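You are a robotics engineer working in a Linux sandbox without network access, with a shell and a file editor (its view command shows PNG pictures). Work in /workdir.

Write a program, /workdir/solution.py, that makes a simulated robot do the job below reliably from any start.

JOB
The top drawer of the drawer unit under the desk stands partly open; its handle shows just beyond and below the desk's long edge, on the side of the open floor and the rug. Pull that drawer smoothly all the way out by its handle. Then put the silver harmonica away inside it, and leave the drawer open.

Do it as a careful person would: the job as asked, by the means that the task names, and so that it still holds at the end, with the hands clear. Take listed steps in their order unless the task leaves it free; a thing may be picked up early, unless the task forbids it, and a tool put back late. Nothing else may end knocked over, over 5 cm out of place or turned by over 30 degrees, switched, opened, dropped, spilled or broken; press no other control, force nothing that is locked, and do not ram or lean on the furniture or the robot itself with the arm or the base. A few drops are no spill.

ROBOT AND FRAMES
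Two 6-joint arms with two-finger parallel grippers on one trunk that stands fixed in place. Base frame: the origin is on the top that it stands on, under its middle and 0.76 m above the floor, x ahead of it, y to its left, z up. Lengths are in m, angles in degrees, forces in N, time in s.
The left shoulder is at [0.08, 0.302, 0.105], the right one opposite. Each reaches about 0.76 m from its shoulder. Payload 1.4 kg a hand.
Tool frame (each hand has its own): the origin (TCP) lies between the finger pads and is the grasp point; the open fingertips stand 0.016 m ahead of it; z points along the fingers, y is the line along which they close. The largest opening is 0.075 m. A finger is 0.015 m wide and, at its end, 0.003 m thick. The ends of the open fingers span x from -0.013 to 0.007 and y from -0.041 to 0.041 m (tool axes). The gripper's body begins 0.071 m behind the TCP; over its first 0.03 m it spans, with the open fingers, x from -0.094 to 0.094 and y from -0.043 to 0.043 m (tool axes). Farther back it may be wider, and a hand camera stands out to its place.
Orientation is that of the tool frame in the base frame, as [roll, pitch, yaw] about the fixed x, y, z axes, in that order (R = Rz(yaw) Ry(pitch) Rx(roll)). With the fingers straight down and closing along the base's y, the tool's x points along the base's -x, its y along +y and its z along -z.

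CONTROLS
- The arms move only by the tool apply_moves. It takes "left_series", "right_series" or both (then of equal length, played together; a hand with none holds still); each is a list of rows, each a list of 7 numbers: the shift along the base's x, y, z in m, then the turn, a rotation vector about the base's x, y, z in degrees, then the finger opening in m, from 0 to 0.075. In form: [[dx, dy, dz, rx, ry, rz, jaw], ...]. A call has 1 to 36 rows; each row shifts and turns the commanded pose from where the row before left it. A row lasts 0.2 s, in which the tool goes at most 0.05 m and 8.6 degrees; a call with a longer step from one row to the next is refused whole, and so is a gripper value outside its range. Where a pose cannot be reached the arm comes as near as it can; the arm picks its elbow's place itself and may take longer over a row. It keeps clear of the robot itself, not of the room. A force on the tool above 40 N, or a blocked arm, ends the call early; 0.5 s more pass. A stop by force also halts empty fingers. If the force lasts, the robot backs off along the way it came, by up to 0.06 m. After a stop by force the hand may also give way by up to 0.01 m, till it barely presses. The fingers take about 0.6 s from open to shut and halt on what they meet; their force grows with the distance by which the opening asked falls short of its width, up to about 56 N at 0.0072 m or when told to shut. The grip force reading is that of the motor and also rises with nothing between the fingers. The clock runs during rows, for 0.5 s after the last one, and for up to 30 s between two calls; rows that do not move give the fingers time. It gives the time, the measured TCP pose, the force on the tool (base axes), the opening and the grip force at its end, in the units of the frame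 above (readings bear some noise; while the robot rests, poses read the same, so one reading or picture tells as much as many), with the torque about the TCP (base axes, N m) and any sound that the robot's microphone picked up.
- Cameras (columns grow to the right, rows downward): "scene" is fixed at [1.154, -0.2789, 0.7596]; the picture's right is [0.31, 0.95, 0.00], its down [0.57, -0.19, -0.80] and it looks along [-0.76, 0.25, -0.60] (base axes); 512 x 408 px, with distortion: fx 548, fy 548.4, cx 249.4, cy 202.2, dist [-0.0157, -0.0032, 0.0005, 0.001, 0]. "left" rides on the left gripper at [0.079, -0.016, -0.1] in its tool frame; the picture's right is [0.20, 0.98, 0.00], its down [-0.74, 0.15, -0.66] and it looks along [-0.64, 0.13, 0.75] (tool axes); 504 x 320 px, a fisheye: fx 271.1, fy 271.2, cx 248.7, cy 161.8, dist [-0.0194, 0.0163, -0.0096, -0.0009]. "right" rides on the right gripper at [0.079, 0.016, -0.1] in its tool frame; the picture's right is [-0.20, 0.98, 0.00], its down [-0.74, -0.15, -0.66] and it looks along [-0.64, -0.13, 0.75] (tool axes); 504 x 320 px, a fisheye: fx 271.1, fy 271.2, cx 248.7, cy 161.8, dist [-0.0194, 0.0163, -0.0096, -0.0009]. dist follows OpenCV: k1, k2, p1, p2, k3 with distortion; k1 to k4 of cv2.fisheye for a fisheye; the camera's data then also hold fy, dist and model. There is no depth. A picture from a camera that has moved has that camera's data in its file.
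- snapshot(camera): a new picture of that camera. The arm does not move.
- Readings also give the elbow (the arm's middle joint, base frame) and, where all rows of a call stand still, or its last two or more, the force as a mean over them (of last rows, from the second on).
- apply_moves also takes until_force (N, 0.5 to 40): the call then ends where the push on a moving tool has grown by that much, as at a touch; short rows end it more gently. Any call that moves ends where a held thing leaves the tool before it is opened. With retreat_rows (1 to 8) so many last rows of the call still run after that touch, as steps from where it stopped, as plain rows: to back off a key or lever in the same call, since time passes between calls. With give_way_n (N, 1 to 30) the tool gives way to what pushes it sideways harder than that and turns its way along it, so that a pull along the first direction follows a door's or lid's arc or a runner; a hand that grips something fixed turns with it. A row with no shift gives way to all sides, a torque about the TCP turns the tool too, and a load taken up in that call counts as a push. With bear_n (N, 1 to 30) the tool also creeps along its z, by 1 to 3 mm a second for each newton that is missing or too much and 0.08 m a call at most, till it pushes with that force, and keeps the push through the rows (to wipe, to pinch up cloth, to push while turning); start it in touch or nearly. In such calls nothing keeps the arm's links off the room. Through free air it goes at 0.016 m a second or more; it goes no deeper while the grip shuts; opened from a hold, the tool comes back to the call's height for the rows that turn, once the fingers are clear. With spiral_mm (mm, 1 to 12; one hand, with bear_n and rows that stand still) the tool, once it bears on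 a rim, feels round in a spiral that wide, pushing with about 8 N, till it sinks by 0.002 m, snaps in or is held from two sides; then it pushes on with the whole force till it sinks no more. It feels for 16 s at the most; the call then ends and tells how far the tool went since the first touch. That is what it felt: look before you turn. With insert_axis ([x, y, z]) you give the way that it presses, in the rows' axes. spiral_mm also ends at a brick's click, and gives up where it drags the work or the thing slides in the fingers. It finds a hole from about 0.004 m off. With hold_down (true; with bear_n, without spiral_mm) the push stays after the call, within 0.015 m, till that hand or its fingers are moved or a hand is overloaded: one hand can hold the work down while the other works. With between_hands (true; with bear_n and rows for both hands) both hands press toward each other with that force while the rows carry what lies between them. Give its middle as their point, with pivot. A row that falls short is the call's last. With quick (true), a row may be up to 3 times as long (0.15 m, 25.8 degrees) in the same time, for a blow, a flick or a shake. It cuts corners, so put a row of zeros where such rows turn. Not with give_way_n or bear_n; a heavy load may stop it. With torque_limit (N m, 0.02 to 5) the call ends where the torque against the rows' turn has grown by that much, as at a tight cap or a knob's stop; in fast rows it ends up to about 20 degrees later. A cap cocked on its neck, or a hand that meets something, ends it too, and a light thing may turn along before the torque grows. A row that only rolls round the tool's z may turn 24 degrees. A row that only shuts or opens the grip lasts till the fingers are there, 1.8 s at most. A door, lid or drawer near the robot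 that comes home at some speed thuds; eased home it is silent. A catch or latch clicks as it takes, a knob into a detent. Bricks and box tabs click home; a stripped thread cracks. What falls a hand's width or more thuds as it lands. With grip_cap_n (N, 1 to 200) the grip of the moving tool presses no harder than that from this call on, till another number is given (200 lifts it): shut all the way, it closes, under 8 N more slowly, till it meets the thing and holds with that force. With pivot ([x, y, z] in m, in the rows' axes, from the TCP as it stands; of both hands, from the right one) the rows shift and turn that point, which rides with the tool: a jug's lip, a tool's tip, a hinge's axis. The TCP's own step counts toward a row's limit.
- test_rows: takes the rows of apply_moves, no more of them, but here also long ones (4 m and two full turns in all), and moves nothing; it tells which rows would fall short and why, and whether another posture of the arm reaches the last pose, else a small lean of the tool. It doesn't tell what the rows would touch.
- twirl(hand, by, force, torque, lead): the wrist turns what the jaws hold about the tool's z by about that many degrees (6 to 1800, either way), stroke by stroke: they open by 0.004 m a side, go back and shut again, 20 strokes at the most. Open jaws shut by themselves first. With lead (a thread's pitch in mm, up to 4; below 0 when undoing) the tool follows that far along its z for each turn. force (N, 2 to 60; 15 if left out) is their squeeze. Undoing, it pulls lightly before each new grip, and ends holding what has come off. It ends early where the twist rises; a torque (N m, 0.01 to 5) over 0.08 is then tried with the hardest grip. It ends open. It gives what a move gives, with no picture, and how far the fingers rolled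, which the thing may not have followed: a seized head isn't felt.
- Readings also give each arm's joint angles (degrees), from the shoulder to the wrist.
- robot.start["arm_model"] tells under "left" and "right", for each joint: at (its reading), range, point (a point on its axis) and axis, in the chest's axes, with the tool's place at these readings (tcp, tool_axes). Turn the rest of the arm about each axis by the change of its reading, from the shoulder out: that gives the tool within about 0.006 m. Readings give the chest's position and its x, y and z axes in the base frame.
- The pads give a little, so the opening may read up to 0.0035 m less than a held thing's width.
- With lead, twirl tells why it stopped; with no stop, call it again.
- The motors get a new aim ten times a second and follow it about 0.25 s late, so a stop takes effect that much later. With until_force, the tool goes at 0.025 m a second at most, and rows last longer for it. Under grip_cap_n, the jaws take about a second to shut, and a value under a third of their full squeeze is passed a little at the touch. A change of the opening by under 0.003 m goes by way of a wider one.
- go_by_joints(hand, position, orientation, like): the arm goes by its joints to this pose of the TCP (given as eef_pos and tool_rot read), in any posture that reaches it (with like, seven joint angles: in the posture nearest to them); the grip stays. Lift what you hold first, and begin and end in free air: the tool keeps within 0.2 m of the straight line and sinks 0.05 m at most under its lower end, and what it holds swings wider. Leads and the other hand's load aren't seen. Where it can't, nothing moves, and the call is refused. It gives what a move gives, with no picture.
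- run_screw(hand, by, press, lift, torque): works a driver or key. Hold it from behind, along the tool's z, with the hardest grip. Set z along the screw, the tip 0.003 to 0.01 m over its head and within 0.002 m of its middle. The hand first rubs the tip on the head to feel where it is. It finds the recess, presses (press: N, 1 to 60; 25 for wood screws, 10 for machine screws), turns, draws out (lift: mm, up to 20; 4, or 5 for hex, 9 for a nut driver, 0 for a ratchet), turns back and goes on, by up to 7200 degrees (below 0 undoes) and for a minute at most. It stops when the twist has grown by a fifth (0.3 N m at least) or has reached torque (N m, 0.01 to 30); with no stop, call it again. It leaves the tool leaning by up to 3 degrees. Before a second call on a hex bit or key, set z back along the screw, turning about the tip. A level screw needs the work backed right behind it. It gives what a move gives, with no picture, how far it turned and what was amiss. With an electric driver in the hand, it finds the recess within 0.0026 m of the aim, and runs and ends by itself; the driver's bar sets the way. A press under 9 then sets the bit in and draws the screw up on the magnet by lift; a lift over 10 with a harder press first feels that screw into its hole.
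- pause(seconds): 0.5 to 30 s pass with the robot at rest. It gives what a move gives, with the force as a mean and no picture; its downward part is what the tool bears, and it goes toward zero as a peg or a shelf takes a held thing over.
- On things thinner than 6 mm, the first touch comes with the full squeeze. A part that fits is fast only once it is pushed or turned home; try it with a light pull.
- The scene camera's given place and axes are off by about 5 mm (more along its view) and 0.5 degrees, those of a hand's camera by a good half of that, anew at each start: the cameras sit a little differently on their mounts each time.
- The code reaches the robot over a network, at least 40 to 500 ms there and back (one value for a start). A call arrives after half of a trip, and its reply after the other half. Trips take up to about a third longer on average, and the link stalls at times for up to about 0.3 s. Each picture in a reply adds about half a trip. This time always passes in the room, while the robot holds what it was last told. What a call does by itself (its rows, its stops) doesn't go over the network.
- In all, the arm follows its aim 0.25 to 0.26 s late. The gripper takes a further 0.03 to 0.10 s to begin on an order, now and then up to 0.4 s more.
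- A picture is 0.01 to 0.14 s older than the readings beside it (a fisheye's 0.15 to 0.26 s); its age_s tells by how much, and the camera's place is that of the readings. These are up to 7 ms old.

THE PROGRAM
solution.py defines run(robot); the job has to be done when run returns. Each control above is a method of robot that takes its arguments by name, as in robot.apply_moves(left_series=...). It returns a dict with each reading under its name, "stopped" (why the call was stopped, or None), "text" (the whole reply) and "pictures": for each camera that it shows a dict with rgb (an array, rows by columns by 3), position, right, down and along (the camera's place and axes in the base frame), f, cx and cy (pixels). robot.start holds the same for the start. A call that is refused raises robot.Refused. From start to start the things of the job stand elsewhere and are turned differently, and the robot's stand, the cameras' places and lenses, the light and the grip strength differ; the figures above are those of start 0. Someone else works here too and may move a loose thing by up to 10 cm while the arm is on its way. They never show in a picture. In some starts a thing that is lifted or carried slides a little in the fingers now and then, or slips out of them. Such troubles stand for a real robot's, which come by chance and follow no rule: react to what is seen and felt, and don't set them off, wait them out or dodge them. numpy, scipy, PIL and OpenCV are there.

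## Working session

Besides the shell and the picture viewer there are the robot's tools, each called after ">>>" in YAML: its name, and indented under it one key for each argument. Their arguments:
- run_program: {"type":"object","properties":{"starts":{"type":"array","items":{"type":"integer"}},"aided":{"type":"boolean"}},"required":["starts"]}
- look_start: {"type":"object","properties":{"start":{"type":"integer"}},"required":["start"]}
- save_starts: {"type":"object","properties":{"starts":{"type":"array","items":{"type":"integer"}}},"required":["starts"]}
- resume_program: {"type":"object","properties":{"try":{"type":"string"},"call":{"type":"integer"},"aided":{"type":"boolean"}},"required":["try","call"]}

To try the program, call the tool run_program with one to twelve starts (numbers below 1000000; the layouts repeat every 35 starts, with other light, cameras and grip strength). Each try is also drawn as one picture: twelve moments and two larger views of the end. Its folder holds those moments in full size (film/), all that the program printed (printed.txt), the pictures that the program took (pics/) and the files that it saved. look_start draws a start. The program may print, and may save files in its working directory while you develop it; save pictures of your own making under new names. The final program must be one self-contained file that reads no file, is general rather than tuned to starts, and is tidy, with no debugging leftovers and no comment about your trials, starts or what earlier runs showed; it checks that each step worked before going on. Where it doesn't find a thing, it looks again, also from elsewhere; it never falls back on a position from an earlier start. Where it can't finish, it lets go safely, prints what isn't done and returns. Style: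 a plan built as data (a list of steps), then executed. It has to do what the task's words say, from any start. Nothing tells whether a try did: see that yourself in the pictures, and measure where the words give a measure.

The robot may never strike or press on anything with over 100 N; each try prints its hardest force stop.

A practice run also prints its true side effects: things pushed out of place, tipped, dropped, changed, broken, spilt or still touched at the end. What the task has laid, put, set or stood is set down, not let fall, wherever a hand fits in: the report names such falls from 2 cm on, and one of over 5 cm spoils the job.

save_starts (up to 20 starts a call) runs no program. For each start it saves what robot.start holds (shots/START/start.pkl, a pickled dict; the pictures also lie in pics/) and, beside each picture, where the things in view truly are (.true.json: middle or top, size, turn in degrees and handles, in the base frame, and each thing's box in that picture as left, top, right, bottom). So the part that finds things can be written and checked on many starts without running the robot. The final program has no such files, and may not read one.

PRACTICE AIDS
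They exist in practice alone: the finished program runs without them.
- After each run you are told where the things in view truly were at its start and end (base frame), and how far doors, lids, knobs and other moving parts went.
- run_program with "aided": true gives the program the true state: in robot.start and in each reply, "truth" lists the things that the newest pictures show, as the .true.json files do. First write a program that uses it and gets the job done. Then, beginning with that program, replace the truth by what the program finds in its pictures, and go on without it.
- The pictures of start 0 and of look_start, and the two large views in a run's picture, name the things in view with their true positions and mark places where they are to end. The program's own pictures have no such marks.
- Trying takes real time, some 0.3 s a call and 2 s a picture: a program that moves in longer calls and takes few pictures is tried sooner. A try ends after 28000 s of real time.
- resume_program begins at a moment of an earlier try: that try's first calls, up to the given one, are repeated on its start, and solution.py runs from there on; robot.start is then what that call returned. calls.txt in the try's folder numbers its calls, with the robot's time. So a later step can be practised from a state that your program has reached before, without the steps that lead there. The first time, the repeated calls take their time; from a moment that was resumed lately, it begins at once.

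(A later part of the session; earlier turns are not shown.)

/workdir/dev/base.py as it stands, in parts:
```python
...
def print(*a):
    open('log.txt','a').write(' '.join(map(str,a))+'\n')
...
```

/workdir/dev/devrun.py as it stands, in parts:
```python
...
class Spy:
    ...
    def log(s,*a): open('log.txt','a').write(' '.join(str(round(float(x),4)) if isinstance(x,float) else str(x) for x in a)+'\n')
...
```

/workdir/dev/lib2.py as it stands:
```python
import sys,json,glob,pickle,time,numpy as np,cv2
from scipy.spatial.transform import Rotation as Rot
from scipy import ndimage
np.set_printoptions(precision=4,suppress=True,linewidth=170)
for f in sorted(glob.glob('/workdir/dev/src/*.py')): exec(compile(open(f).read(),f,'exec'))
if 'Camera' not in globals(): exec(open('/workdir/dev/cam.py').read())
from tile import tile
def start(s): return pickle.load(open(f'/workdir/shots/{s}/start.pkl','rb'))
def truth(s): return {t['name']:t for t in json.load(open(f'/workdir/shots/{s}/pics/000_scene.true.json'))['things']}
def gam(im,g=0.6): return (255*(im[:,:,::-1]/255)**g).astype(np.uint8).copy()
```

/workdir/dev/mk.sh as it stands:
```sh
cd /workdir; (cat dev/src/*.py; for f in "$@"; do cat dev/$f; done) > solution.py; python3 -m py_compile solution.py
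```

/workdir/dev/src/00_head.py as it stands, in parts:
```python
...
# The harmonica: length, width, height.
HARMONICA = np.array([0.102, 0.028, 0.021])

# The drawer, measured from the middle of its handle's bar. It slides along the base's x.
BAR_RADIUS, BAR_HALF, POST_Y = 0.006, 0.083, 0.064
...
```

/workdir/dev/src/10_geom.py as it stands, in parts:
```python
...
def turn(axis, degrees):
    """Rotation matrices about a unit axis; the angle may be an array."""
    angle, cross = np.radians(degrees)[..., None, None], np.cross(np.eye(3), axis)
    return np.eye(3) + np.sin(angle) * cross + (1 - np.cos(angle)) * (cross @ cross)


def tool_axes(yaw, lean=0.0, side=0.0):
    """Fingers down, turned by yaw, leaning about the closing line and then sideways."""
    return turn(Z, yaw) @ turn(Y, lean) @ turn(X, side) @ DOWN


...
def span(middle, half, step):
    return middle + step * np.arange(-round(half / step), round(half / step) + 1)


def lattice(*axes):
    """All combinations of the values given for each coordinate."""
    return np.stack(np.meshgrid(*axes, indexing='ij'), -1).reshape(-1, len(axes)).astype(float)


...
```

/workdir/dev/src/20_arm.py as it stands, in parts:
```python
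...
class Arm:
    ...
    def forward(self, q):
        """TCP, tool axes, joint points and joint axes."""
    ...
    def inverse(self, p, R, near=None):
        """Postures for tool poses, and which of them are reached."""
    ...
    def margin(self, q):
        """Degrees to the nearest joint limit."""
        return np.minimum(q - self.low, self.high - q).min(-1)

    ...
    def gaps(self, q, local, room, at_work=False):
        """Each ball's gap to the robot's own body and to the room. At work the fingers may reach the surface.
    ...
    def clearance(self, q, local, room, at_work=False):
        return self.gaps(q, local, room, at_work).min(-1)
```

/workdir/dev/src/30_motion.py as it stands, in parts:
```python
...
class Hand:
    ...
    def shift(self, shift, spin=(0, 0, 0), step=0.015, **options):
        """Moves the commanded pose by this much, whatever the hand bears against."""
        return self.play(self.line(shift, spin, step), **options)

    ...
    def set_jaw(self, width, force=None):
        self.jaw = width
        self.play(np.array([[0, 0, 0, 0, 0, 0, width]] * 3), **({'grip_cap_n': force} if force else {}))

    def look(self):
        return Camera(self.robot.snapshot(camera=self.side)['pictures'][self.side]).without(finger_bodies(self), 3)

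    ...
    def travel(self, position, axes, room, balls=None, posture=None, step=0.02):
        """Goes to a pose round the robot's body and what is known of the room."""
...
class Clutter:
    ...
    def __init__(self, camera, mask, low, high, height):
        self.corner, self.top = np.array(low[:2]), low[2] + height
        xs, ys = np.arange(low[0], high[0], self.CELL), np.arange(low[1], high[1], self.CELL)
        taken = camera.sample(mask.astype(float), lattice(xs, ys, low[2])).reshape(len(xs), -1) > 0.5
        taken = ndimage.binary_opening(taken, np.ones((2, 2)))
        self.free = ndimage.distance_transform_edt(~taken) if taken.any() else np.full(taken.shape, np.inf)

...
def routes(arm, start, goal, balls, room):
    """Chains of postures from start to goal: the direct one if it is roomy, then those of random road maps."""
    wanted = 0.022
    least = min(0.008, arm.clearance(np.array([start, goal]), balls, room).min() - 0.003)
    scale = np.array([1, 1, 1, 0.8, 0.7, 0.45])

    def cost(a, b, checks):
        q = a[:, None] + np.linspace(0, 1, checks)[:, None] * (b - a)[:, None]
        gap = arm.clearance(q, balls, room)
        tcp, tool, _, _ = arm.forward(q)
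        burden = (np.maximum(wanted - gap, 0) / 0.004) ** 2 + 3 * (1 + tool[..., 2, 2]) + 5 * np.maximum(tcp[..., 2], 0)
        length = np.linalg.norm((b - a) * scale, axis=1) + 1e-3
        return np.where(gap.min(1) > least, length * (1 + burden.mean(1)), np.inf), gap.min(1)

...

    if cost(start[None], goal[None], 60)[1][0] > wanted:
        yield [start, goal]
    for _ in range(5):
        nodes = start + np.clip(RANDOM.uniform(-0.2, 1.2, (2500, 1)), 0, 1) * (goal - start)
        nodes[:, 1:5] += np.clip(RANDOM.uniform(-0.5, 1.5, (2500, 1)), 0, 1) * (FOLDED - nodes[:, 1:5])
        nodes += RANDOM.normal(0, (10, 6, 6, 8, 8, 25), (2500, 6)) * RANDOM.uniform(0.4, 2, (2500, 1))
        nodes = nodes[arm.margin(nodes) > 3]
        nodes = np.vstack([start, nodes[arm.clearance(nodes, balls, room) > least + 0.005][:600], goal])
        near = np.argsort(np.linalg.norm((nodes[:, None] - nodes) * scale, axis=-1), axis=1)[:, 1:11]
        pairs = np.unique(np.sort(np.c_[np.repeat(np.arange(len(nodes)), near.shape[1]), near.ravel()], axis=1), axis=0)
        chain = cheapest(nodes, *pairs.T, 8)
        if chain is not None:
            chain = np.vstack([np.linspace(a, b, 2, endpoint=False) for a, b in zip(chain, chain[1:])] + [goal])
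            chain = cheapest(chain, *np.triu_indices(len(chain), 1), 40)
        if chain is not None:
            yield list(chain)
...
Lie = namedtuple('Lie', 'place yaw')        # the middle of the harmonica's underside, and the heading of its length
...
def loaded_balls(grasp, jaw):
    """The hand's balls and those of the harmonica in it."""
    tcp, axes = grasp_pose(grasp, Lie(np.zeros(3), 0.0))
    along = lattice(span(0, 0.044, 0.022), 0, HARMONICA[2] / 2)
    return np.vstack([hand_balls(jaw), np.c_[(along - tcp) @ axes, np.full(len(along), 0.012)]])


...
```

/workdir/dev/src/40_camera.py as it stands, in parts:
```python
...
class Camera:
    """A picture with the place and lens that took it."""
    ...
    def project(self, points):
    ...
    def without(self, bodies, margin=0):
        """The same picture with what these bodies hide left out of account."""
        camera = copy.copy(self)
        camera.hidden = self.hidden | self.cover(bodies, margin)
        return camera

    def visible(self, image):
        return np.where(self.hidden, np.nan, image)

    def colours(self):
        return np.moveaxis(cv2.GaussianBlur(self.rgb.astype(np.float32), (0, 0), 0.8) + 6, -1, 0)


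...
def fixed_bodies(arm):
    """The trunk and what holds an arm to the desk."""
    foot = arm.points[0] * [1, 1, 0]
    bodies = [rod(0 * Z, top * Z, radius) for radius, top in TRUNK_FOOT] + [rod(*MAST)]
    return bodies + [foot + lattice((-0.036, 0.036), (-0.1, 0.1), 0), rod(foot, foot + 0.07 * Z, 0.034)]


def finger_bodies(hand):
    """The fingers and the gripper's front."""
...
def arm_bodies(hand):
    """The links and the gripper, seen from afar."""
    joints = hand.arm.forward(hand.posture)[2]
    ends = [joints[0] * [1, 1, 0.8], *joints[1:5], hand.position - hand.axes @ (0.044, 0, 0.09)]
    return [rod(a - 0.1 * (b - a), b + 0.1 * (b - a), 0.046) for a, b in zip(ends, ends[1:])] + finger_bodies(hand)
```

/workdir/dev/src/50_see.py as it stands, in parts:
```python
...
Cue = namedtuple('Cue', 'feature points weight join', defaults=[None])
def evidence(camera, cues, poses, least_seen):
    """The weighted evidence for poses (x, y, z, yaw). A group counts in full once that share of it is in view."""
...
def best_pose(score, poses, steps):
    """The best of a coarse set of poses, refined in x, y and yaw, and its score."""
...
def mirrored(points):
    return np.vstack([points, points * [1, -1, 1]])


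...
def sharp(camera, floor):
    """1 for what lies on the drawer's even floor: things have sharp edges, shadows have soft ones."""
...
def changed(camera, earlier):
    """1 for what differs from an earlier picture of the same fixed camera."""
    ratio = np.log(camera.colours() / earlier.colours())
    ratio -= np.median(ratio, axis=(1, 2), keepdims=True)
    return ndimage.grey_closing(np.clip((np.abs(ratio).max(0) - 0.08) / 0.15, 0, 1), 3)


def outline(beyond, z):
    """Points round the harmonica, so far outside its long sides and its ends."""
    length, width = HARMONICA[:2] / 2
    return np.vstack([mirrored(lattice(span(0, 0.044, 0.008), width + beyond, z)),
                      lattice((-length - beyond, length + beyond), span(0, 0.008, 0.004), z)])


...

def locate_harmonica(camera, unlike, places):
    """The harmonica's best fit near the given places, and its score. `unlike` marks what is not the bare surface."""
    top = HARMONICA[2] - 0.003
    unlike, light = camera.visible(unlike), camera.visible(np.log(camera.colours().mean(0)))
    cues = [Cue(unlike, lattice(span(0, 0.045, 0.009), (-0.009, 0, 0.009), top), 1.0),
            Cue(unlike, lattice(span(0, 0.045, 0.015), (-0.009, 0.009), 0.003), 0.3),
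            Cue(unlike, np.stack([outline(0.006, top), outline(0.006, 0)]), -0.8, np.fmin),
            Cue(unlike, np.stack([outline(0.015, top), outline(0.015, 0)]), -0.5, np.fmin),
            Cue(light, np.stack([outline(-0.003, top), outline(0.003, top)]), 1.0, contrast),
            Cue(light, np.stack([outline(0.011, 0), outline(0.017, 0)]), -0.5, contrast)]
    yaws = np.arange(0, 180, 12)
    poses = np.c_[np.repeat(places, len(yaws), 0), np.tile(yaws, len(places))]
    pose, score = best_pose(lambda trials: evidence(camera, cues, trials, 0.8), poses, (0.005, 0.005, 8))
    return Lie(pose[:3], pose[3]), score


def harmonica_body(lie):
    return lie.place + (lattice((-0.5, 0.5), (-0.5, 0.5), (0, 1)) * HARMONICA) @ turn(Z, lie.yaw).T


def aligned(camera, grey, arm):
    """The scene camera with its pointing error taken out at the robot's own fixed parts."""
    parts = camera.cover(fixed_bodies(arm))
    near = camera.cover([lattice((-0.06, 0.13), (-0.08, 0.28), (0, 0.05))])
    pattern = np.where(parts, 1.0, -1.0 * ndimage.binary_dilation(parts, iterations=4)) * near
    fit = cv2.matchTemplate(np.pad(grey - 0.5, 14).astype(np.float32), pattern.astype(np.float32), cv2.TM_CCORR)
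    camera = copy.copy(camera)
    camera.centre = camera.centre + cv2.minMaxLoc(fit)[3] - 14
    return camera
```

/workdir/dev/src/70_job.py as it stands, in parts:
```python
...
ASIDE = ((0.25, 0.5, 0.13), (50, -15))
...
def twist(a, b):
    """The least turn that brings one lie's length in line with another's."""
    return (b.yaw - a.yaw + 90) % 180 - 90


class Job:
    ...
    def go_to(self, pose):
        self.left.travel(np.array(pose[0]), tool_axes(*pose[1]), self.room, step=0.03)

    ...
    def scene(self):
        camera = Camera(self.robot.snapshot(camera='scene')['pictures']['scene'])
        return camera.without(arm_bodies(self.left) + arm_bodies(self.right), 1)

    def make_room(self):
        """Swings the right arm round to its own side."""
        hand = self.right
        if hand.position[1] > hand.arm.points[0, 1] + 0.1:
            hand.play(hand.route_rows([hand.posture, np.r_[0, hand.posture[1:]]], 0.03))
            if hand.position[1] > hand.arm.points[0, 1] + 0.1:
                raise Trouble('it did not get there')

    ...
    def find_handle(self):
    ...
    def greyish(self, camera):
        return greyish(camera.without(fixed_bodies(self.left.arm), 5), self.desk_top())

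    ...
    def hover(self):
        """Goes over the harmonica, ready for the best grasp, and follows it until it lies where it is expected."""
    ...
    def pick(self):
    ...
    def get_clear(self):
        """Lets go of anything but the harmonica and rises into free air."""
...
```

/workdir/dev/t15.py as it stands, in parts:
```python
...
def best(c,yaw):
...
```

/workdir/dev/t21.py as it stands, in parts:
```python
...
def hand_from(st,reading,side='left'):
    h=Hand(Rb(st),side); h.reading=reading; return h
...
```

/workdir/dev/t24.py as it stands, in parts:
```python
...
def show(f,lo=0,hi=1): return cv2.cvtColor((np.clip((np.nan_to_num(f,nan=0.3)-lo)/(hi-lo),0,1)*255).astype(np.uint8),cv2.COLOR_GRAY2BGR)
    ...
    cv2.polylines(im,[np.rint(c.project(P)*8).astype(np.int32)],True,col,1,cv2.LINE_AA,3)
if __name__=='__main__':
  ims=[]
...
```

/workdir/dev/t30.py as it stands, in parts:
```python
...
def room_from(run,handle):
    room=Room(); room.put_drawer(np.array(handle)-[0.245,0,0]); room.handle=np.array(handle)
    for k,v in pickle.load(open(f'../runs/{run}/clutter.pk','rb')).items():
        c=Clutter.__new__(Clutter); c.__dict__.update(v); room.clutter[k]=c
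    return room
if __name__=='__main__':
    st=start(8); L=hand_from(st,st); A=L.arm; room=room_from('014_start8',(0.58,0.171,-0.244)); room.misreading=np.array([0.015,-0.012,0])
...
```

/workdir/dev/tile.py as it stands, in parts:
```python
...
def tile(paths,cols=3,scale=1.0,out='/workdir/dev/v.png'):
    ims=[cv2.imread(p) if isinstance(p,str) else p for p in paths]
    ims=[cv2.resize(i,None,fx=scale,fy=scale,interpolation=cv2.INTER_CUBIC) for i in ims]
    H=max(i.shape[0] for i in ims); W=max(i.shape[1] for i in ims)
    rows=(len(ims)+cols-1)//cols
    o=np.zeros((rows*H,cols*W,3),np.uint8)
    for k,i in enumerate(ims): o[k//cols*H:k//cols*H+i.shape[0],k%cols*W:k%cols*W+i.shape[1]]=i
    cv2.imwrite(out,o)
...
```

```bash
cd /workdir/dev; python3 - <<'E'
def sub(f,a,b,n=1):
    s=open(f).read(); assert a in s,(f,a); open(f,'w').write(s.replace(a,b,n))
sub('src/30_motion.py','''        taken = ndimage.binary_opening(taken, np.ones((2, 2)))
''','''        patches = ndimage.label(ndimage.binary_opening(taken, np.ones((2, 2))))[0]
        taken = (patches > 0) & (np.bincount(patches.ravel())[patches] >= 25)
''')
sub('src/30_motion.py','''    least = min(0.008, arm.clearance(np.array([start, goal]), balls, room).min() - 0.003)
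''','''    least = np.minimum(0.008, arm.gaps(np.array([start, goal]), balls, room).min(0) - 0.003)
''')
sub('src/30_motion.py','''        gap = arm.clearance(q, balls, room)
        tcp, tool, _, _ = arm.forward(q)
        burden = (np.maximum(wanted - gap, 0) / 0.004) ** 2 + 3''','''        gaps = arm.gaps(q, balls, room)
        tcp, tool, _, _ = arm.forward(q)
        burden = (np.maximum(wanted - gaps.min(2), 0) / 0.004) ** 2 + 3''')
sub('src/30_motion.py','''np.where(gap.min(1) > least, length * (1 + burden.mean(1)), np.inf), gap.min(1)''','''np.where((gaps > least).all((1, 2)), length * (1 + burden.mean(1)), np.inf), gaps.min((1, 2))''')
sub('src/30_motion.py','''nodes[arm.clearance(nodes, balls, room) > least + 0.005][:600]''','''nodes[(arm.gaps(nodes, balls, room) > least + 0.005).all(1)][:600]''')
sub('t30.py',"room.clutter[k]=c\n","""room.clutter[k]=c
        p=ndimage.label(c.free==0)[0]; c.free=ndimage.distance_transform_edt(~((p>0)&(np.bincount(p.ravel())[p]>=25)))
""")
E
(OMP_NUM_THREADS=1 python3 t31.py 0 > o0.txt & OMP_NUM_THREADS=1 python3 t31.py 1 > o1.txt; wait); sort -n o0.txt o1.txt
```

```text
0 [0.036 0.125] -35 [0.0, 0.0, -12.0, 0.0, 0.01, -6.0] 23 | gap 33 z 130 n2 0.0s | gap 31 z 77 n2 0.0s | gap 31 z 130 n2 0.0s  [-195.  -15.] 30.0
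1 [0.106 0.051] -178 [180.0, 0.0, 22.0, 0.0, 0.0, -9.0] 31 | gap 33 z 130 n2 0.0s | gap 9 z 67 n4 3.0s | gap 36 z 130 n2 0.0s  [-300.   90.] 165.0
2 [0.044 0.133] -65 [0.0, 8.0, 0.0, -7.0, 0.0, 0.0] 21 | gap 32 z 130 n2 0.0s | gap 15 z 67 n3 3.0s | gap 34 z 130 n2 0.0s  [-255.   90.] 315.0
3 [-0.011  0.113] 129 [0.0, 0.0, 0.0, 0.0, 0.0, 0.0] 27 | gap 22 z 130 n4 4.8s | gap 16 z 70 n3 3.5s | gap 22 z 130 n4 3.3s  [-255.   90.] 255.0
4 [0.02  0.113] -59 [0.0, -8.0, -35.0, 0.0, 0.01, 2.5] 21 | gap 29 z 130 n2 0.0s | gap 17 z 65 n4 3.7s | gap 33 z 130 n2 0.0s  [-255.   90.] 45.0
5 [0.019 0.136] -124 [0.0, -32.0, 0.0, 7.0, 0.0, 0.0] 16 | gap 20 z 130 n5 3.1s | gap 19 z 75 n4 3.5s | gap 20 z 130 n6 4.1s  [-255.   90.] 315.0
6 [0.028 0.134] 70 [180.0, 32.0, -24.0, 7.0, -0.01, 8.0] 20 | gap 24 z 130 n3 4.0s | gap 17 z 68 n3 3.4s | gap 25 z 130 n2 0.0s  [-195.  -15.] 210.0
7 [0.058 0.114] -84 [0.0, 16.0, -35.0, 0.0, 0.02, 2.5] 17 | gap 20 z 130 n4 3.7s | gap 18 z 65 n4 3.2s | gap 18 z 130 n4 3.6s  [-195.    0.] 300.0
8 [-0.057  0.254] -147 [0.0, 24.0, 22.0, -7.0, -0.02, 11.0] 16 | gap 19 z 130 n7 4.3s | gap 20 z 84 n5 3.5s | gap 19 z 130 n5 4.2s  [-285.   90.] 345.0
9 [0.11  0.131] 122 [180.0, 0.0, 12.0, 0.0, 0.0, 6.0] 40 | gap 49 z 130 n2 0.0s | gap 21 z 73 n2 2.9s | gap 49 z 130 n2 0.0s  [-270.   90.] 150.0
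10 [0.03  0.187] -91 [0.0, 16.0, 12.0, -7.0, 0.02, 6.0] 10 | gap 18 z 130 n4 3.2s | gap -4 z 73 n4 2.5s | gap 24 z 130 n2 0.0s  [-285.   90.] 345.0
11 [0.085 0.157] -35 [0.0, 0.0, 12.0, 0.0, 0.02, 6.0] 26 | gap 34 z 130 n2 0.0s | gap 5 z 76 n3 2.9s | gap 42 z 130 n2 0.0s  [-285.   90.] 345.0
12 [-0.017  0.171] 3 [180.0, 0.0, 0.0, -7.0, 0.0, 0.0] 25 | gap 23 z 130 n4 4.2s | gap 12 z 86 n7 3.9s | gap 21 z 130 n5 3.2s  [-255.   90.] 135.0
13 [0.114 0.165] 26 [0.0, 0.0, 12.0, 0.0, 0.03, 6.0] 26 | gap 33 z 130 n2 0.0s | gap 26 z 80 n2 0.0s | gap 42 z 130 n2 0.0s  [-285.   90.] 345.0
14 [0.098 0.16 ] 16 [0.0, -8.0, 12.0, 0.0, 0.03, 6.0] 20 | gap 28 z 130 n2 0.0s | gap 21 z 79 n3 2.4s | gap 34 z 130 n2 0.0s  [-285.   90.] 345.0
15 [0.065 0.166] -144 [0.0, 0.0, 12.0, 7.0, 0.03, 26.0] 9 | gap 12 z 130 n7 4.3s | gap 6 z 112 n7 3.3s | gap 14 z 130 n7 3.9s  [-285.   90.] 345.0
16 [0.072 0.117] -56 [0.0, 0.0, 0.0, 0.0, 0.0, 0.0] 24 | gap 33 z 130 n2 0.0s | gap 32 z 68 n2 0.0s | gap 35 z 130 n2 0.0s  [-255.   90.] 315.0
17 [-0.025  0.211] 151 [0.0, 0.0, -12.0, -7.0, 0.02, 14.0] 18 | gap 21 z 130 n5 4.8s | gap 12 z 122 n6 3.5s | gap 27 z 130 n4 3.4s  [-195.   15.] 300.0
18 [0.028 0.178] -136 [0.0, -8.0, 22.0, 0.0, 0.01, 11.0] 17 | gap 19 z 130 n5 4.0s | gap -13 z 117 n7 3.0s | gap 21 z 130 n6 3.1s  [-300.  105.] 330.0
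19 [-0.034  0.137] 16 [180.0, 0.0, 12.0, -7.0, 0.0, 6.0] 21 | gap 17 z 130 n6 3.9s | gap 19 z 113 n6 3.6s | gap 21 z 130 n6 3.3s  [-270.   90.] 150.0
20 [0.054 0.114] -139 [0.0, 0.0, -24.0, 0.0, 0.0, 8.0] 20 | gap 34 z 130 n2 0.0s | gap 17 z 71 n3 3.2s | gap 33 z 130 n2 0.0s  [-180.  -15.] 300.0
21 [-0.032  0.169] 171 [0.0, 0.0, -12.0, 0.0, 0.0, -6.0] 23 | gap 26 z 130 n2 0.0s | gap 21 z 104 n4 2.8s | gap 23 z 130 n2 0.0s  [-180.  -15.] 300.0
22 [0.098 0.044] 71 [180.0, 0.0, -35.0, -7.0, 0.0, 2.5] 25 | gap 30 z 130 n2 0.0s | gap 15 z 65 n3 2.1s | gap 33 z 130 n2 0.0s  [-180.  -15.] 120.0
23 [-0.019  0.121] -94 [0.0, 8.0, -24.0, 0.0, 0.0, 8.0] 29 | gap 21 z 130 n5 3.0s | gap 8 z 65 n5 2.8s | gap 23 z 130 n3 2.8s  [-180.  -15.] 15.0
24 [0.098 0.178] -146 [180.0, -24.0, 32.0, 7.0, -0.03, 16.0] 18 | gap 33 z 130 n2 0.0s | gap -6 z 69 n3 2.6s | gap 33 z 130 n2 0.0s  [-180.  -45.] 270.0
```

```bash
cd /workdir; python3 - <<'E'
def sub(f,a,b,n=1):
    s=open(f).read(); assert a in s,(f,a); open(f,'w').write(s.replace(a,b,n))
sub('dev/src/30_motion.py','wanted = 0.022','wanted = 0.024')
sub('dev/src/30_motion.py','gaps.min(2), 0) / 0.004) ** 2','gaps.min(2), 0) / 0.0028) ** 2')
E
cat > dev/p3.py <<'E'
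def run(robot):
    spy=SPY[0]=Spy(robot); job=Job(spy); h=job.left
    job.make_room(); job.find_handle(); job.go_to(ASIDE); job.drawer_before=job.scene()
    def tl():
        t=spy.truth['harmonica']; return Lie(np.array(t['centre'])*[1,1,0],t['yaw'])
    real=job.look_again
    def la():
        h.look(); t=spy.truth['harmonica']; spy.log('  truth',spy.n,t)
        old=job.harmonica; new=tl(); job.harmonica=Lie(new.place,old.yaw+twist(old,new)); return np.linalg.norm(new.place-old.place)
    for k in range(6):
        try:
            spy.tag='find'; job.go_to(ASIDE); job.scene(); t=spy.truth['harmonica']; spy.log('CYCLE',spy.n,t)
            if t['centre'][2]<0: return
            job.sighting=job.harmonica=tl(); job.look_again=real if t['centre'][2]<0.012 else la
            spy.tag='hover'; job.hover(); job.pick(); spy.tag='tip'
            B=loaded_balls(job.grasp,0.05); best=None
            for yaw in range(0,360,15):
                for side in ((70,) if k%2 else (-70,)):
                    for P in ((0.09,0.11,0.075),(0.11,0.07,0.075)):
                        ax=tool_axes(yaw)@turn(X,side)@turn(Y,job.grasp.lean); q,ok=h.arm.inverse(np.array(P),ax)
                        c=min(h.arm.clearance(q,B,job.room),0.03)-np.abs(q-h.posture).sum()*2e-5
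                        if ok and h.arm.margin(q)>4 and (best is None or c>best[0]): best=c,np.array(P),ax
            h.travel(best[1],best[2],job.room,B); h.set_jaw(0.06); job.carrying=False
            h.shift(-0.04*best[2][:,2]+0.02*Z,step=0.03)
        except Trouble as e:
            spy.log('TROUBLE',e); job.get_clear()
E
sh dev/mk.sh devrun.py spy.py p3.py
```

```text
(no output)
```

>>> run_program:
  starts: [9,16]
  aided: true

```text
start 9: the program ran to its end; ended at 295 s after 151 calls; force stops 0; side effects: pedestal drawer3 was not taken as far as it goes; harmonica was let fall 5 cm into its place; picture: runs/017_start9/film.png
truly, at the start (base frame, m): top pedestal drawer middle [0.137, 0.12, -0.257], slid to 0.21 (shut 0.0, open 0.455); harmonica middle [0.11, 0.131, 0.011], turned 122.0 degrees; top pedestal drawer inside top [0.077, 0.12, -0.27], turned 90.0 degrees; forward arrow key middle [0.485, -0.714, 0.009], slid to -0.0 (shut 0.0, open 0.002); down arrow key middle [0.503, -0.713, 0.009], slid to -0.0 (shut 0.0, open 0.002); drive pedal middle [-0.13, 0.215, 0.018], turned 90.0 degrees; echo pedal middle [-0.13, 0.335, 0.018], turned 90.0 degrees; back arrow key middle [0.521, -0.711, 0.009], slid to -0.0 (shut 0.0, open 0.002)
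truly, at the end (base frame, m): top pedestal drawer middle [0.137, 0.12, -0.257], slid to 0.21 (shut 0.0, open 0.455); harmonica middle [0.099, 0.066, 0.011], turned -44.0 degrees; top pedestal drawer inside top [0.077, 0.12, -0.27], turned 90.0 degrees; drive pedal footswitch middle [-0.094, 0.215, 0.046], slid to -0.0 (shut 0.0, open 0.002); drive pedal middle [-0.13, 0.215, 0.018], turned 90.0 degrees; pencil middle [-0.15, -0.03, 0.004], turned -96.0 degrees; drive gain knob middle [-0.166, 0.198, 0.043], turned to 135.0 degrees (shut 0.0, open 270.0); drive tone knob middle [-0.166, 0.232, 0.043], turned to 135.0 degrees (shut 0.0, open 270.0); coiled cable middle [0.109, 0.067, -0.263], turned 92.0 degrees; echo pedal middle [-0.13, 0.335, 0.018], turned 90.0 degrees; sticky notes middle [0.242, 0.02, -0.265], turned 96.0 degrees; echo time knob middle [-0.166, 0.318, 0.043], turned to 135.0 degrees (shut 0.0, open 270.0); memory stick middle [0.228, 0.207, -0.266], turned 145.0 degrees; sponge middle [-0.14, -0.19, 0.016]; echo mix knob middle [-0.166, 0.352, 0.043], turned to 135.0 degrees (shut 0.0, open 270.0); patch lead plug middle [-0.199, 0.319, 0.018], turned 90.0 degrees
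truly, parts that move: top pedestal drawer slides from 0 (shut) to 455 (open) mm: 210 at the start, 210 to 210 on the way, 210 at the end; forward arrow key slides from 0 (shut) to 2 (open) mm: -0 at the start, -0 to -0 on the way, -0 at the end; down arrow key slides from 0 (shut) to 2 (open) mm: -0 at the start, -0 to -0 on the way, -0 at the end; back arrow key slides from 0 (shut) to 2 (open) mm: -0 at the start, -0 to -0 on the way, -0 at the end; echo mix knob turns from 0 (shut) to 270 (open) degrees: 135 at the start, 135 to 135 on the way, 135 at the end; drive gain knob turns from 0 (shut) to 270 (open) degrees: 135 at the start, 135 to 135 on the way, 135 at the end; drive tone knob turns from 0 (shut) to 270 (open) degrees: 135 at the start, 135 to 135 on the way, 135 at the end; capo jaw turns from 0 (shut) to 25 (open) degrees: -0 at the start, -0 to -0 on the way, -0 at the end

start 16: the program ran to its end; ended at 52 s after 27 calls; force stops 0; side effects: harmonica was dropped, not set down; pedestal drawer3 was not taken as far as it goes; harmonica was let fall 33 cm into its place; picture: runs/017_start16/film.png
truly, at the start (base frame, m): top pedestal drawer middle [0.087, 0.12, -0.257], slid to 0.21 (shut 0.0, open 0.455); harmonica middle [0.072, 0.117, 0.011], turned -56.0 degrees; top pedestal drawer inside top [0.027, 0.12, -0.27], turned 90.0 degrees; forward arrow key middle [0.435, -0.714, 0.009], slid to -0.0 (shut 0.0, open 0.002); down arrow key middle [0.453, -0.713, 0.009], slid to -0.0 (shut 0.0, open 0.002); back arrow key middle [0.471, -0.711, 0.009], slid to -0.0 (shut 0.0, open 0.002); menu key middle [0.49, -0.71, 0.009], slid to -0.0 (shut 0.0, open 0.002); second alt key middle [0.51, -0.708, 0.009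], slid to -0.0 (shut 0.0, open 0.002)
truly, at the end (base frame, m): top pedestal drawer middle [0.088, 0.12, -0.257], slid to 0.2104 (shut 0.0, open 0.455); harmonica middle [0.112, 0.139, -0.259], turned -63.0 degrees; top pedestal drawer inside top [0.027, 0.12, -0.27], turned 90.0 degrees; forward arrow key middle [0.435, -0.714, 0.009], slid to -0.0 (shut 0.0, open 0.002); down arrow key middle [0.453, -0.713, 0.009], slid to -0.0 (shut 0.0, open 0.002); back arrow key middle [0.471, -0.711, 0.009], slid to -0.0 (shut 0.0, open 0.002); menu key middle [0.49, -0.71, 0.009], slid to -0.0 (shut 0.0, open 0.002); second alt key middle [0.51, -0.708, 0.009], slid to -0.0 (shut 0.0, open 0.002)
truly, parts that move: top pedestal drawer slides from 0 (shut) to 455 (open) mm: 210 at the start, 210 to 210.4 on the way, 210.4 at the end; forward arrow key slides from 0 (shut) to 2 (open) mm: -0 at the start, -0 to -0 on the way, -0 at the end; down arrow key slides from 0 (shut) to 2 (open) mm: -0 at the start, -0 to -0 on the way, -0 at the end; back arrow key slides from 0 (shut) to 2 (open) mm: -0 at the start, -0 to -0 on the way, -0 at the end; menu key slides from 0 (shut) to 2 (open) mm: -0 at the start, -0 to -0 on the way, -0 at the end; second alt key slides from 0 (shut) to 2 (open) mm: -0 at the start, -0 to -0 on the way, -0 at the end; drive gain knob turns from 0 (shut) to 270 (open) degrees: 135 at the start, 135 to 135 on the way, 135 at the end; drive tone knob turns from 0 (shut) to 270 (open) degrees: 135 at the start, 135 to 135 on the way, 135 at the end
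```

```bash
cd /workdir/runs; grep -h 'CYCLE\|TROUBLE\|STOP\|Error' 017_start*/log.txt | cut -c1-200
```

```text
CYCLE 7 {'name': 'harmonica', 'centre': [0.072, 0.117, 0.011], 'size': [0.102, 0.028, 0.021], 'yaw': -56.0, 'tilt': 0, 'foot_top_z': [0.0, 0.021]}
CYCLE 27 {'name': 'harmonica', 'centre': [0.112, 0.139, -0.259], 'size': [0.102, 0.028, 0.021], 'yaw': -63.0, 'tilt': 180, 'foot_top_z': [-0.27, -0.249]}
CYCLE 7 {'name': 'harmonica', 'centre': [0.11, 0.131, 0.011], 'size': [0.102, 0.028, 0.021], 'yaw': 122.0, 'tilt': 0, 'foot_top_z': [0.0, 0.021]}
  STOP 25 stopped in row 32 (left hand): the held thing left the tool; the commanded pose is now the measured one
TROUBLE the left arm was stopped (stopped in row 32 (left hand): the held thing left the tool; the commanded pose is now the measured one)
CYCLE 30 {'name': 'harmonica', 'centre': [-0.006, 0.092, 0.011], 'size': [0.102, 0.028, 0.021], 'yaw': -52.0, 'tilt': 0, 'foot_top_z': [0.0, 0.021]}
TROUBLE it does not stay in one place
CYCLE 57 {'name': 'harmonica', 'centre': [-0.006, 0.092, 0.011], 'size': [0.102, 0.028, 0.021], 'yaw': -52.0, 'tilt': 0, 'foot_top_z': [0.0, 0.021]}
CYCLE 89 {'name': 'harmonica', 'centre': [0.064, 0.079, 0.014], 'size': [0.102, 0.028, 0.021], 'yaw': -33.0, 'tilt': 90, 'foot_top_z': [0.0, 0.028]}
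CYCLE 107 {'name': 'harmonica', 'centre': [0.061, 0.051, 0.011], 'size': [0.102, 0.028, 0.021], 'yaw': -28.0, 'tilt': 180, 'foot_top_z': [0.0, 0.021]}
CYCLE 132 {'name': 'harmonica', 'centre': [0.181, 0.051, 0.011], 'size': [0.102, 0.028, 0.021], 'yaw': -150.0, 'tilt': 180, 'foot_top_z': [0.0, 0.021]}
```

```bash
cd /workdir/runs; sed -n '/CYCLE 30/,/CYCLE 107/p' 017_start9/log.txt | cut -c1-130; ls 017_start9/s0[89]* 017_start9/s10*
```

```text
CYCLE 30 {'name': 'harmonica', 'centre': [-0.006, 0.092, 0.011], 'size': [0.102, 0.028, 0.021], 'yaw': -52.0, 'tilt': 0, 'foot_top
   ranked_grasps [180.     0.    12.     0.    -0.01   6.  ] gap [27]
   locate_harmonica fish 36 z 0.0 err [-28  -7] 2 sc 1.47 [-0.006, 0.092, 0.011] -52.0
   ranked_grasps [180.     0.    12.     0.    -0.01   6.  ] gap [18]
   locate_harmonica fish 40 z 0.0 err [-27  -3] 6 sc 1.25 [-0.006, 0.092, 0.011] -52.0
   ranked_grasps [180.     0.    12.     0.    -0.01   6.  ] gap [24]
   locate_harmonica fish 44 z 0.0 err [-30  -8] -1 sc 1.21 [-0.006, 0.092, 0.011] -52.0
   ranked_grasps [180.     0.    12.     0.    -0.01   6.  ] gap [15]
   locate_harmonica fish 48 z 0.0 err [-25  -3] 6 sc 1.32 [-0.006, 0.092, 0.011] -52.0
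   ranked_grasps [180.     0.    12.     0.    -0.01   6.  ] gap [24]
   locate_harmonica fish 52 z 0.0 err [-30  -8] -1 sc 1.24 [-0.006, 0.092, 0.011] -52.0
TROUBLE it does not stay in one place
CYCLE 57 {'name': 'harmonica', 'centre': [-0.006, 0.092, 0.011], 'size': [0.102, 0.028, 0.021], 'yaw': -52.0, 'tilt': 0, 'foot_top
   ranked_grasps [180.     0.    12.     0.    -0.01   6.  ] gap [25]
   locate_harmonica fish 62 z 0.0 err [-27  -8] 0 sc 1.53 [-0.006, 0.092, 0.011] -52.0
   ranked_grasps [180.     0.    12.     0.    -0.01   6.  ] gap [17]
   locate_harmonica fish 66 z 0.0 err [-27  -4] 6 sc 1.28 [-0.006, 0.092, 0.011] -52.0
   ranked_grasps [180.     0.    12.     0.    -0.01   6.  ] gap [24]
   locate_harmonica fish 70 z 0.0 err [-30  -8] -2 sc 1.2 [-0.006, 0.092, 0.011] -52.0
   ranked_grasps [180.     0.    12.     0.    -0.01   6.  ] gap [14]
   locate_harmonica fish 74 z 0.0 err [-29  -8] -4 sc 1.27 [-0.006, 0.092, 0.011] -52.0
   locate_harmonica fish 76 z 0.0 err [-26  -4] 3 sc 1.24 [-0.006, 0.092, 0.011] -52.0
   touch_down [-2  1  9]
   check_hold 0.0275
CYCLE 89 {'name': 'harmonica', 'centre': [0.064, 0.079, 0.014], 'size': [0.102, 0.028, 0.021], 'yaw': -33.0, 'tilt': 90, 'foot_top
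   ranked_grasps [ 0.    0.   12.   -7.    0.03  6.  ] gap [22]
  truth 93 {'name': 'harmonica', 'centre': [0.064, 0.079, 0.014], 'size': [0.102, 0.028, 0.021], 'yaw': -33.0, 'tilt': 90, 'foot_t
  truth 95 {'name': 'harmonica', 'centre': [0.064, 0.079, 0.014], 'size': [0.102, 0.028, 0.021], 'yaw': -33.0, 'tilt': 90, 'foot_t
   touch_down [ 1 -1  2]
   check_hold 0.0202
CYCLE 107 {'name': 'harmonica', 'centre': [0.061, 0.051, 0.011], 'size': [0.102, 0.028, 0.021], 'yaw': -28.0, 'tilt': 180, 'foot_t
017_start9/s089_scene.pkl
017_start9/s093_left.pkl
017_start9/s095_left.pkl
017_start9/s107_scene.pkl
```

```bash
cd /workdir/dev; python3 - <<'E'
from t21 import *
ims=[]
for f in ('017_start9/s089_scene','014_start0/s080_scene','017_start9/s093_left','017_start9/s095_left','017_start9/s044_left','014_start0/s075_left'):
    d=pickle.load(open(f'../runs/{f}.pkl','rb')); c=Camera(d['pic']); im=gam(c.rgb,0.8)
    if 'scene' in f:
        u,v=c.project(d['truth']['harmonica']['centre']).astype(int); im=cv2.resize(im[v-40:v+40,u-63:u+63],None,fx=4,fy=4,interpolation=cv2.INTER_CUBIC)
    ims.append(im)
tile(ims,3)
E
```

```text
(no output)
```

View /workdir/dev/v.png

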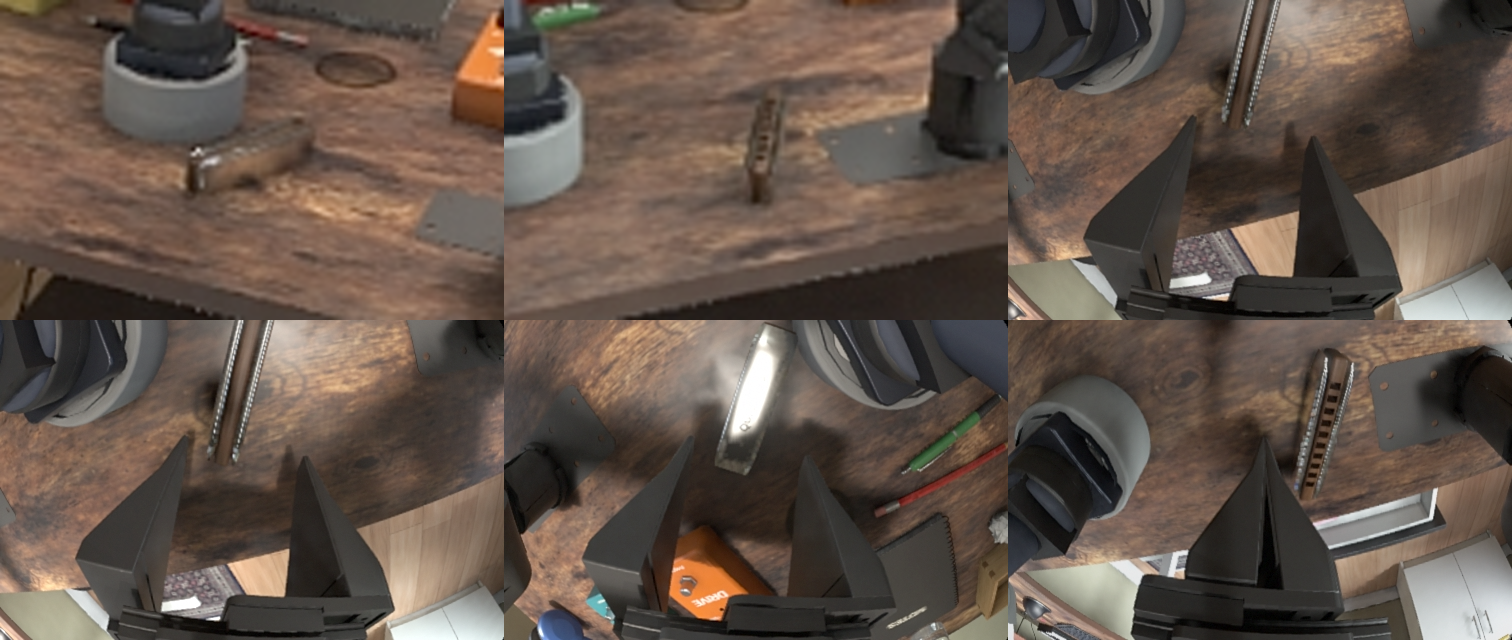

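```bash
cd /workdir/dev; ls ../runs/017_start9/*scene* ../runs/014_start0/*scene* | tr '\n' ' '; cat > t32.py <<'E'
from t21 import *
from t24 import show,draw
def load(f):
    d=pickle.load(open(f'../runs/{f}.pkl','rb')); s=int(f.split('start')[1].split('/')[0]); h=hand_from(start(s%35 if s%35<25 else 0),d['reading']); c=Camera(d['pic'])
    return d,h,c.without(finger_bodies(h),3) if c.fisheye else c.without(arm_bodies(h),1)
DESK=lattice(np.arange(-0.16,0.153,0.008), span(0.14,0.24,0.008),0)
if __name__=='__main__':
  ims=[]
  for f,f0 in (('017_start9/s089_scene','017_start9/s057_scene'),('014_start0/s080_scene','014_start0/s058_scene'),('017_start9/s107_scene','017_start9/s089_scene')):
    d,h,c=load(f); c0=load(f0)[2]; u,v=c.project(d['truth']['harmonica']['centre']).astype(int)
    for im in (gam(c.rgb,0.8),show(greyish(c,DESK)),show(changed(c,c0))): ims.append(cv2.resize(im[v-40:v+40,u-63:u+63],None,fx=3,fy=3,interpolation=cv2.INTER_CUBIC))
  for f in ('017_start9/s093_left','014_start0/s075_left','014_start0/s083_left'):
    d,h,c=load(f); g=greyish(c.without(fixed_bodies(h.arm),5),DESK)
    for im in (gam(c.rgb,0.8),show(c.visible(g)),show(sharp(c,np.array([d['truth']['harmonica']['centre']])))): ims.append(im[:240,63:441])
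  ims=[ims[i] for k in range(3) for i in (3*k,3*k+1,3*k+2)]+ims[9:]
  tile(ims,3)
E
python3 t32.py
```

```text
../runs/014_start0/s001_scene.pkl ../runs/014_start0/s031_scene.pkl ../runs/014_start0/s037_scene.pkl ../runs/014_start0/s040_scene.pkl ../runs/014_start0/s058_scene.pkl ../runs/014_start0/s080_scene.pkl ../runs/014_start0/s097_scene.pkl ../runs/014_start0/s114_scene.pkl ../runs/014_start0/s131_scene.pkl ../runs/014_start0/s148_scene.pkl ../runs/014_start0/s165_scene.pkl ../runs/014_start0/s182_scene.pkl ../runs/014_start0/s199_scene.pkl ../runs/017_start9/s001_scene.pkl ../runs/017_start9/s004_scene.pkl ../runs/017_start9/s007_scene.pkl ../runs/017_start9/s030_scene.pkl ../runs/017_start9/s057_scene.pkl ../runs/017_start9/s089_scene.pkl ../runs/017_start9/s107_scene.pkl ../runs/017_start9/s132_scene.pkl 
```

View /workdir/dev/v.png

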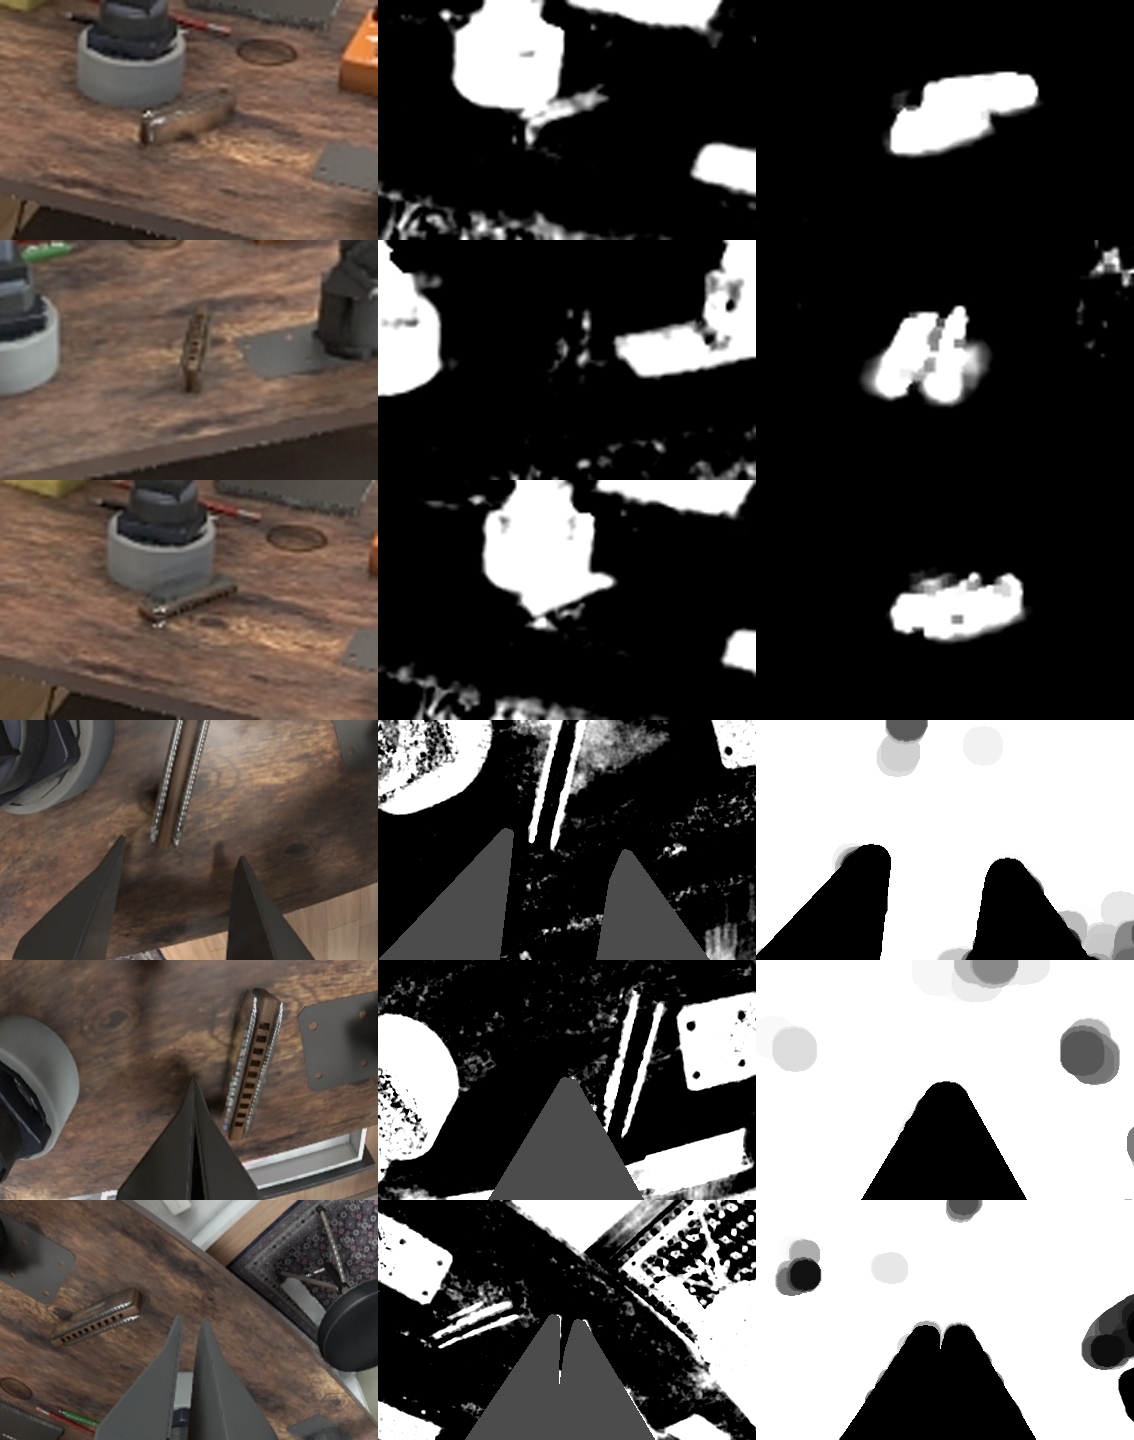

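```bash
cd /workdir/dev; python3 - <<'E'
s=open('src/50_see.py').read()
i=s.index('def locate_harmonica('); j=s.index('def harmonica_body')
s=s[:i]+'''def locate_harmonica(camera, unlike, places):
    """The harmonica's best fit near the given places, and its score. `unlike` marks what is not the bare surface.

    Lying flat it is a solid bar. On edge its covers mirror the desk, and only their rims show, as two stripes."""
    top, rim = HARMONICA[2] - 0.003, HARMONICA[1] - 0.003
    along = span(0, 0.04, 0.008)
    light = camera.visible(np.log(camera.colours().mean(0)))
    unlike, soft = camera.visible(unlike), camera.visible(ndimage.gaussian_filter(unlike, 1.2))
    flat = [Cue(unlike, lattice(span(0, 0.045, 0.009), (-0.009, 0, 0.009), top), 1.0),
            Cue(unlike, lattice(span(0, 0.045, 0.015), (-0.009, 0.009), 0.003), 0.3),
            Cue(unlike, np.stack([outline(0.006, top), outline(0.006, 0)]), -0.8, np.fmin),
            Cue(unlike, np.stack([outline(0.015, top), outline(0.015, 0)]), -0.5, np.fmin),
            Cue(light, np.stack([outline(-0.003, top), outline(0.003, top)]), 1.0, contrast),
            Cue(light, np.stack([outline(0.011, 0), outline(0.017, 0)]), -0.5, contrast)]
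    on_edge = [Cue(soft, np.stack([lattice(along, -RIM, rim), lattice(along, RIM, rim)]), 2.2, np.minimum),
               Cue(soft, lattice(along, 0, rim), -1.4),
               Cue(soft, mirrored(lattice(along, (0.014, 0.02), rim)), -1.0),
               Cue(soft, mirrored(lattice((-0.046, 0.046), RIM, rim)), 0.3),
               Cue(soft, mirrored(lattice((-0.062, -0.055, 0.055, 0.062), RIM, rim)), -0.6)]
    yaws = np.arange(0, 180, 9)
    poses = np.c_[np.repeat(places, len(yaws), 0), np.tile(yaws, len(places))]
    fits = [best_pose(lambda trials: evidence(camera, cues, trials, 0.7), poses, (0.005, 0.005, 8))
            for cues in (flat, on_edge)]
    pose, score = max(fits, key=lambda fit: fit[1])
    return Lie(pose[:3], pose[3]), score


'''+s[j:]
open('src/50_see.py','w').write(s)
s=open('src/00_head.py').read()
s=s.replace("HARMONICA = np.array([0.102, 0.028, 0.021])\n","HARMONICA = np.array([0.102, 0.028, 0.021])\nRIM = 0.0068                            # from its comb's middle to the rim of either cover\n")
open('src/00_head.py','w').write(s)
E
cat > t33.py <<'E'
from t32 import *
import lib2
F=[]; bp=lib2.best_pose
def spy(*a): r=bp(*a); F.append(r); return r
lib2.best_pose=spy
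def err(p,H): return (1000*(p[:2]-H['centre'][:2])).round().astype(int).tolist(),round((p[3]-H['yaw']+90)%180-90)
if __name__=='__main__':
  for f in ('017_start9/s093_left','017_start9/s095_left','014_start0/s075_left','014_start0/s083_left','014_start0/s086_left','014_start0/s089_left','014_start0/s092_left'):
    d,h,c=load(f); g=greyish(c.without(fixed_bodies(h.arm),5),DESK); H=d['truth']['harmonica']; out=[]
    for rim in (0.0055,0.0062,0.0068,0.0075,0.0082):
        lib2.RIM=rim; t0=time.time(); locate_harmonica(c,g,DESK); out.append((round(float(F[-1][1]),2),*err(F[-1][0],H)))
    print(f,'flat',round(F[-2][1],2),err(F[-2][0],H),*out,round(time.time()-t0,1))
E
python3 t33.py
```

```text
017_start9/s093_left flat 1.42 ([7, 172], -61) (0.99, [-22, -6], -1) (1.78, [-11, -12], -1) (2.04, [-11, -12], -1) (2.12, [-11, -12], -1) (2.04, [-12, -12], -1) 2.1
017_start9/s095_left flat 1.48 ([3, 154], -61) (0.99, [-19, -7], -1) (1.83, [-12, -12], -1) (2.13, [-12, -12], -1) (2.21, [-12, -12], -1) (2.11, [-14, -10], -1) 1.8
014_start0/s075_left flat 1.21 ([-12, -143], -28) (1.28, [4, 6], 1) (1.93, [3, 7], 1) (2.24, [3, 7], 1) (2.28, [3, 7], 1) (2.17, [1, 7], 0) 2.1
014_start0/s083_left flat 1.09 ([12, 10], 3) (1.62, [7, 5], 2) (1.85, [9, 5], 2) (1.91, [8, 5], 1) (1.89, [8, 6], 2) (1.76, [9, 5], 1) 2.2
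014_start0/s086_left flat 1.11 ([9, 62], -57) (1.1, [17, -1], 0) (1.23, [17, 0], 1) (1.32, [17, 0], 1) (1.36, [17, 0], 1) (1.35, [17, -1], 0) 2.1
014_start0/s089_left flat 1.2 ([20, 124], 75) (0.66, [4, 107], 57) (0.53, [3, 107], 57) (0.24, [38, 118], -46) (0.22, [16, 75], -32) (0.25, [17, 76], -29) 2.3
014_start0/s092_left flat 1.12 ([-7, -166], -69) (0.54, [22, -1], 1) (0.83, [22, -1], 1) (1.0, [22, -1], 1) (1.06, [8, 5], 1) (1.0, [8, 5], 3) 1.9
```

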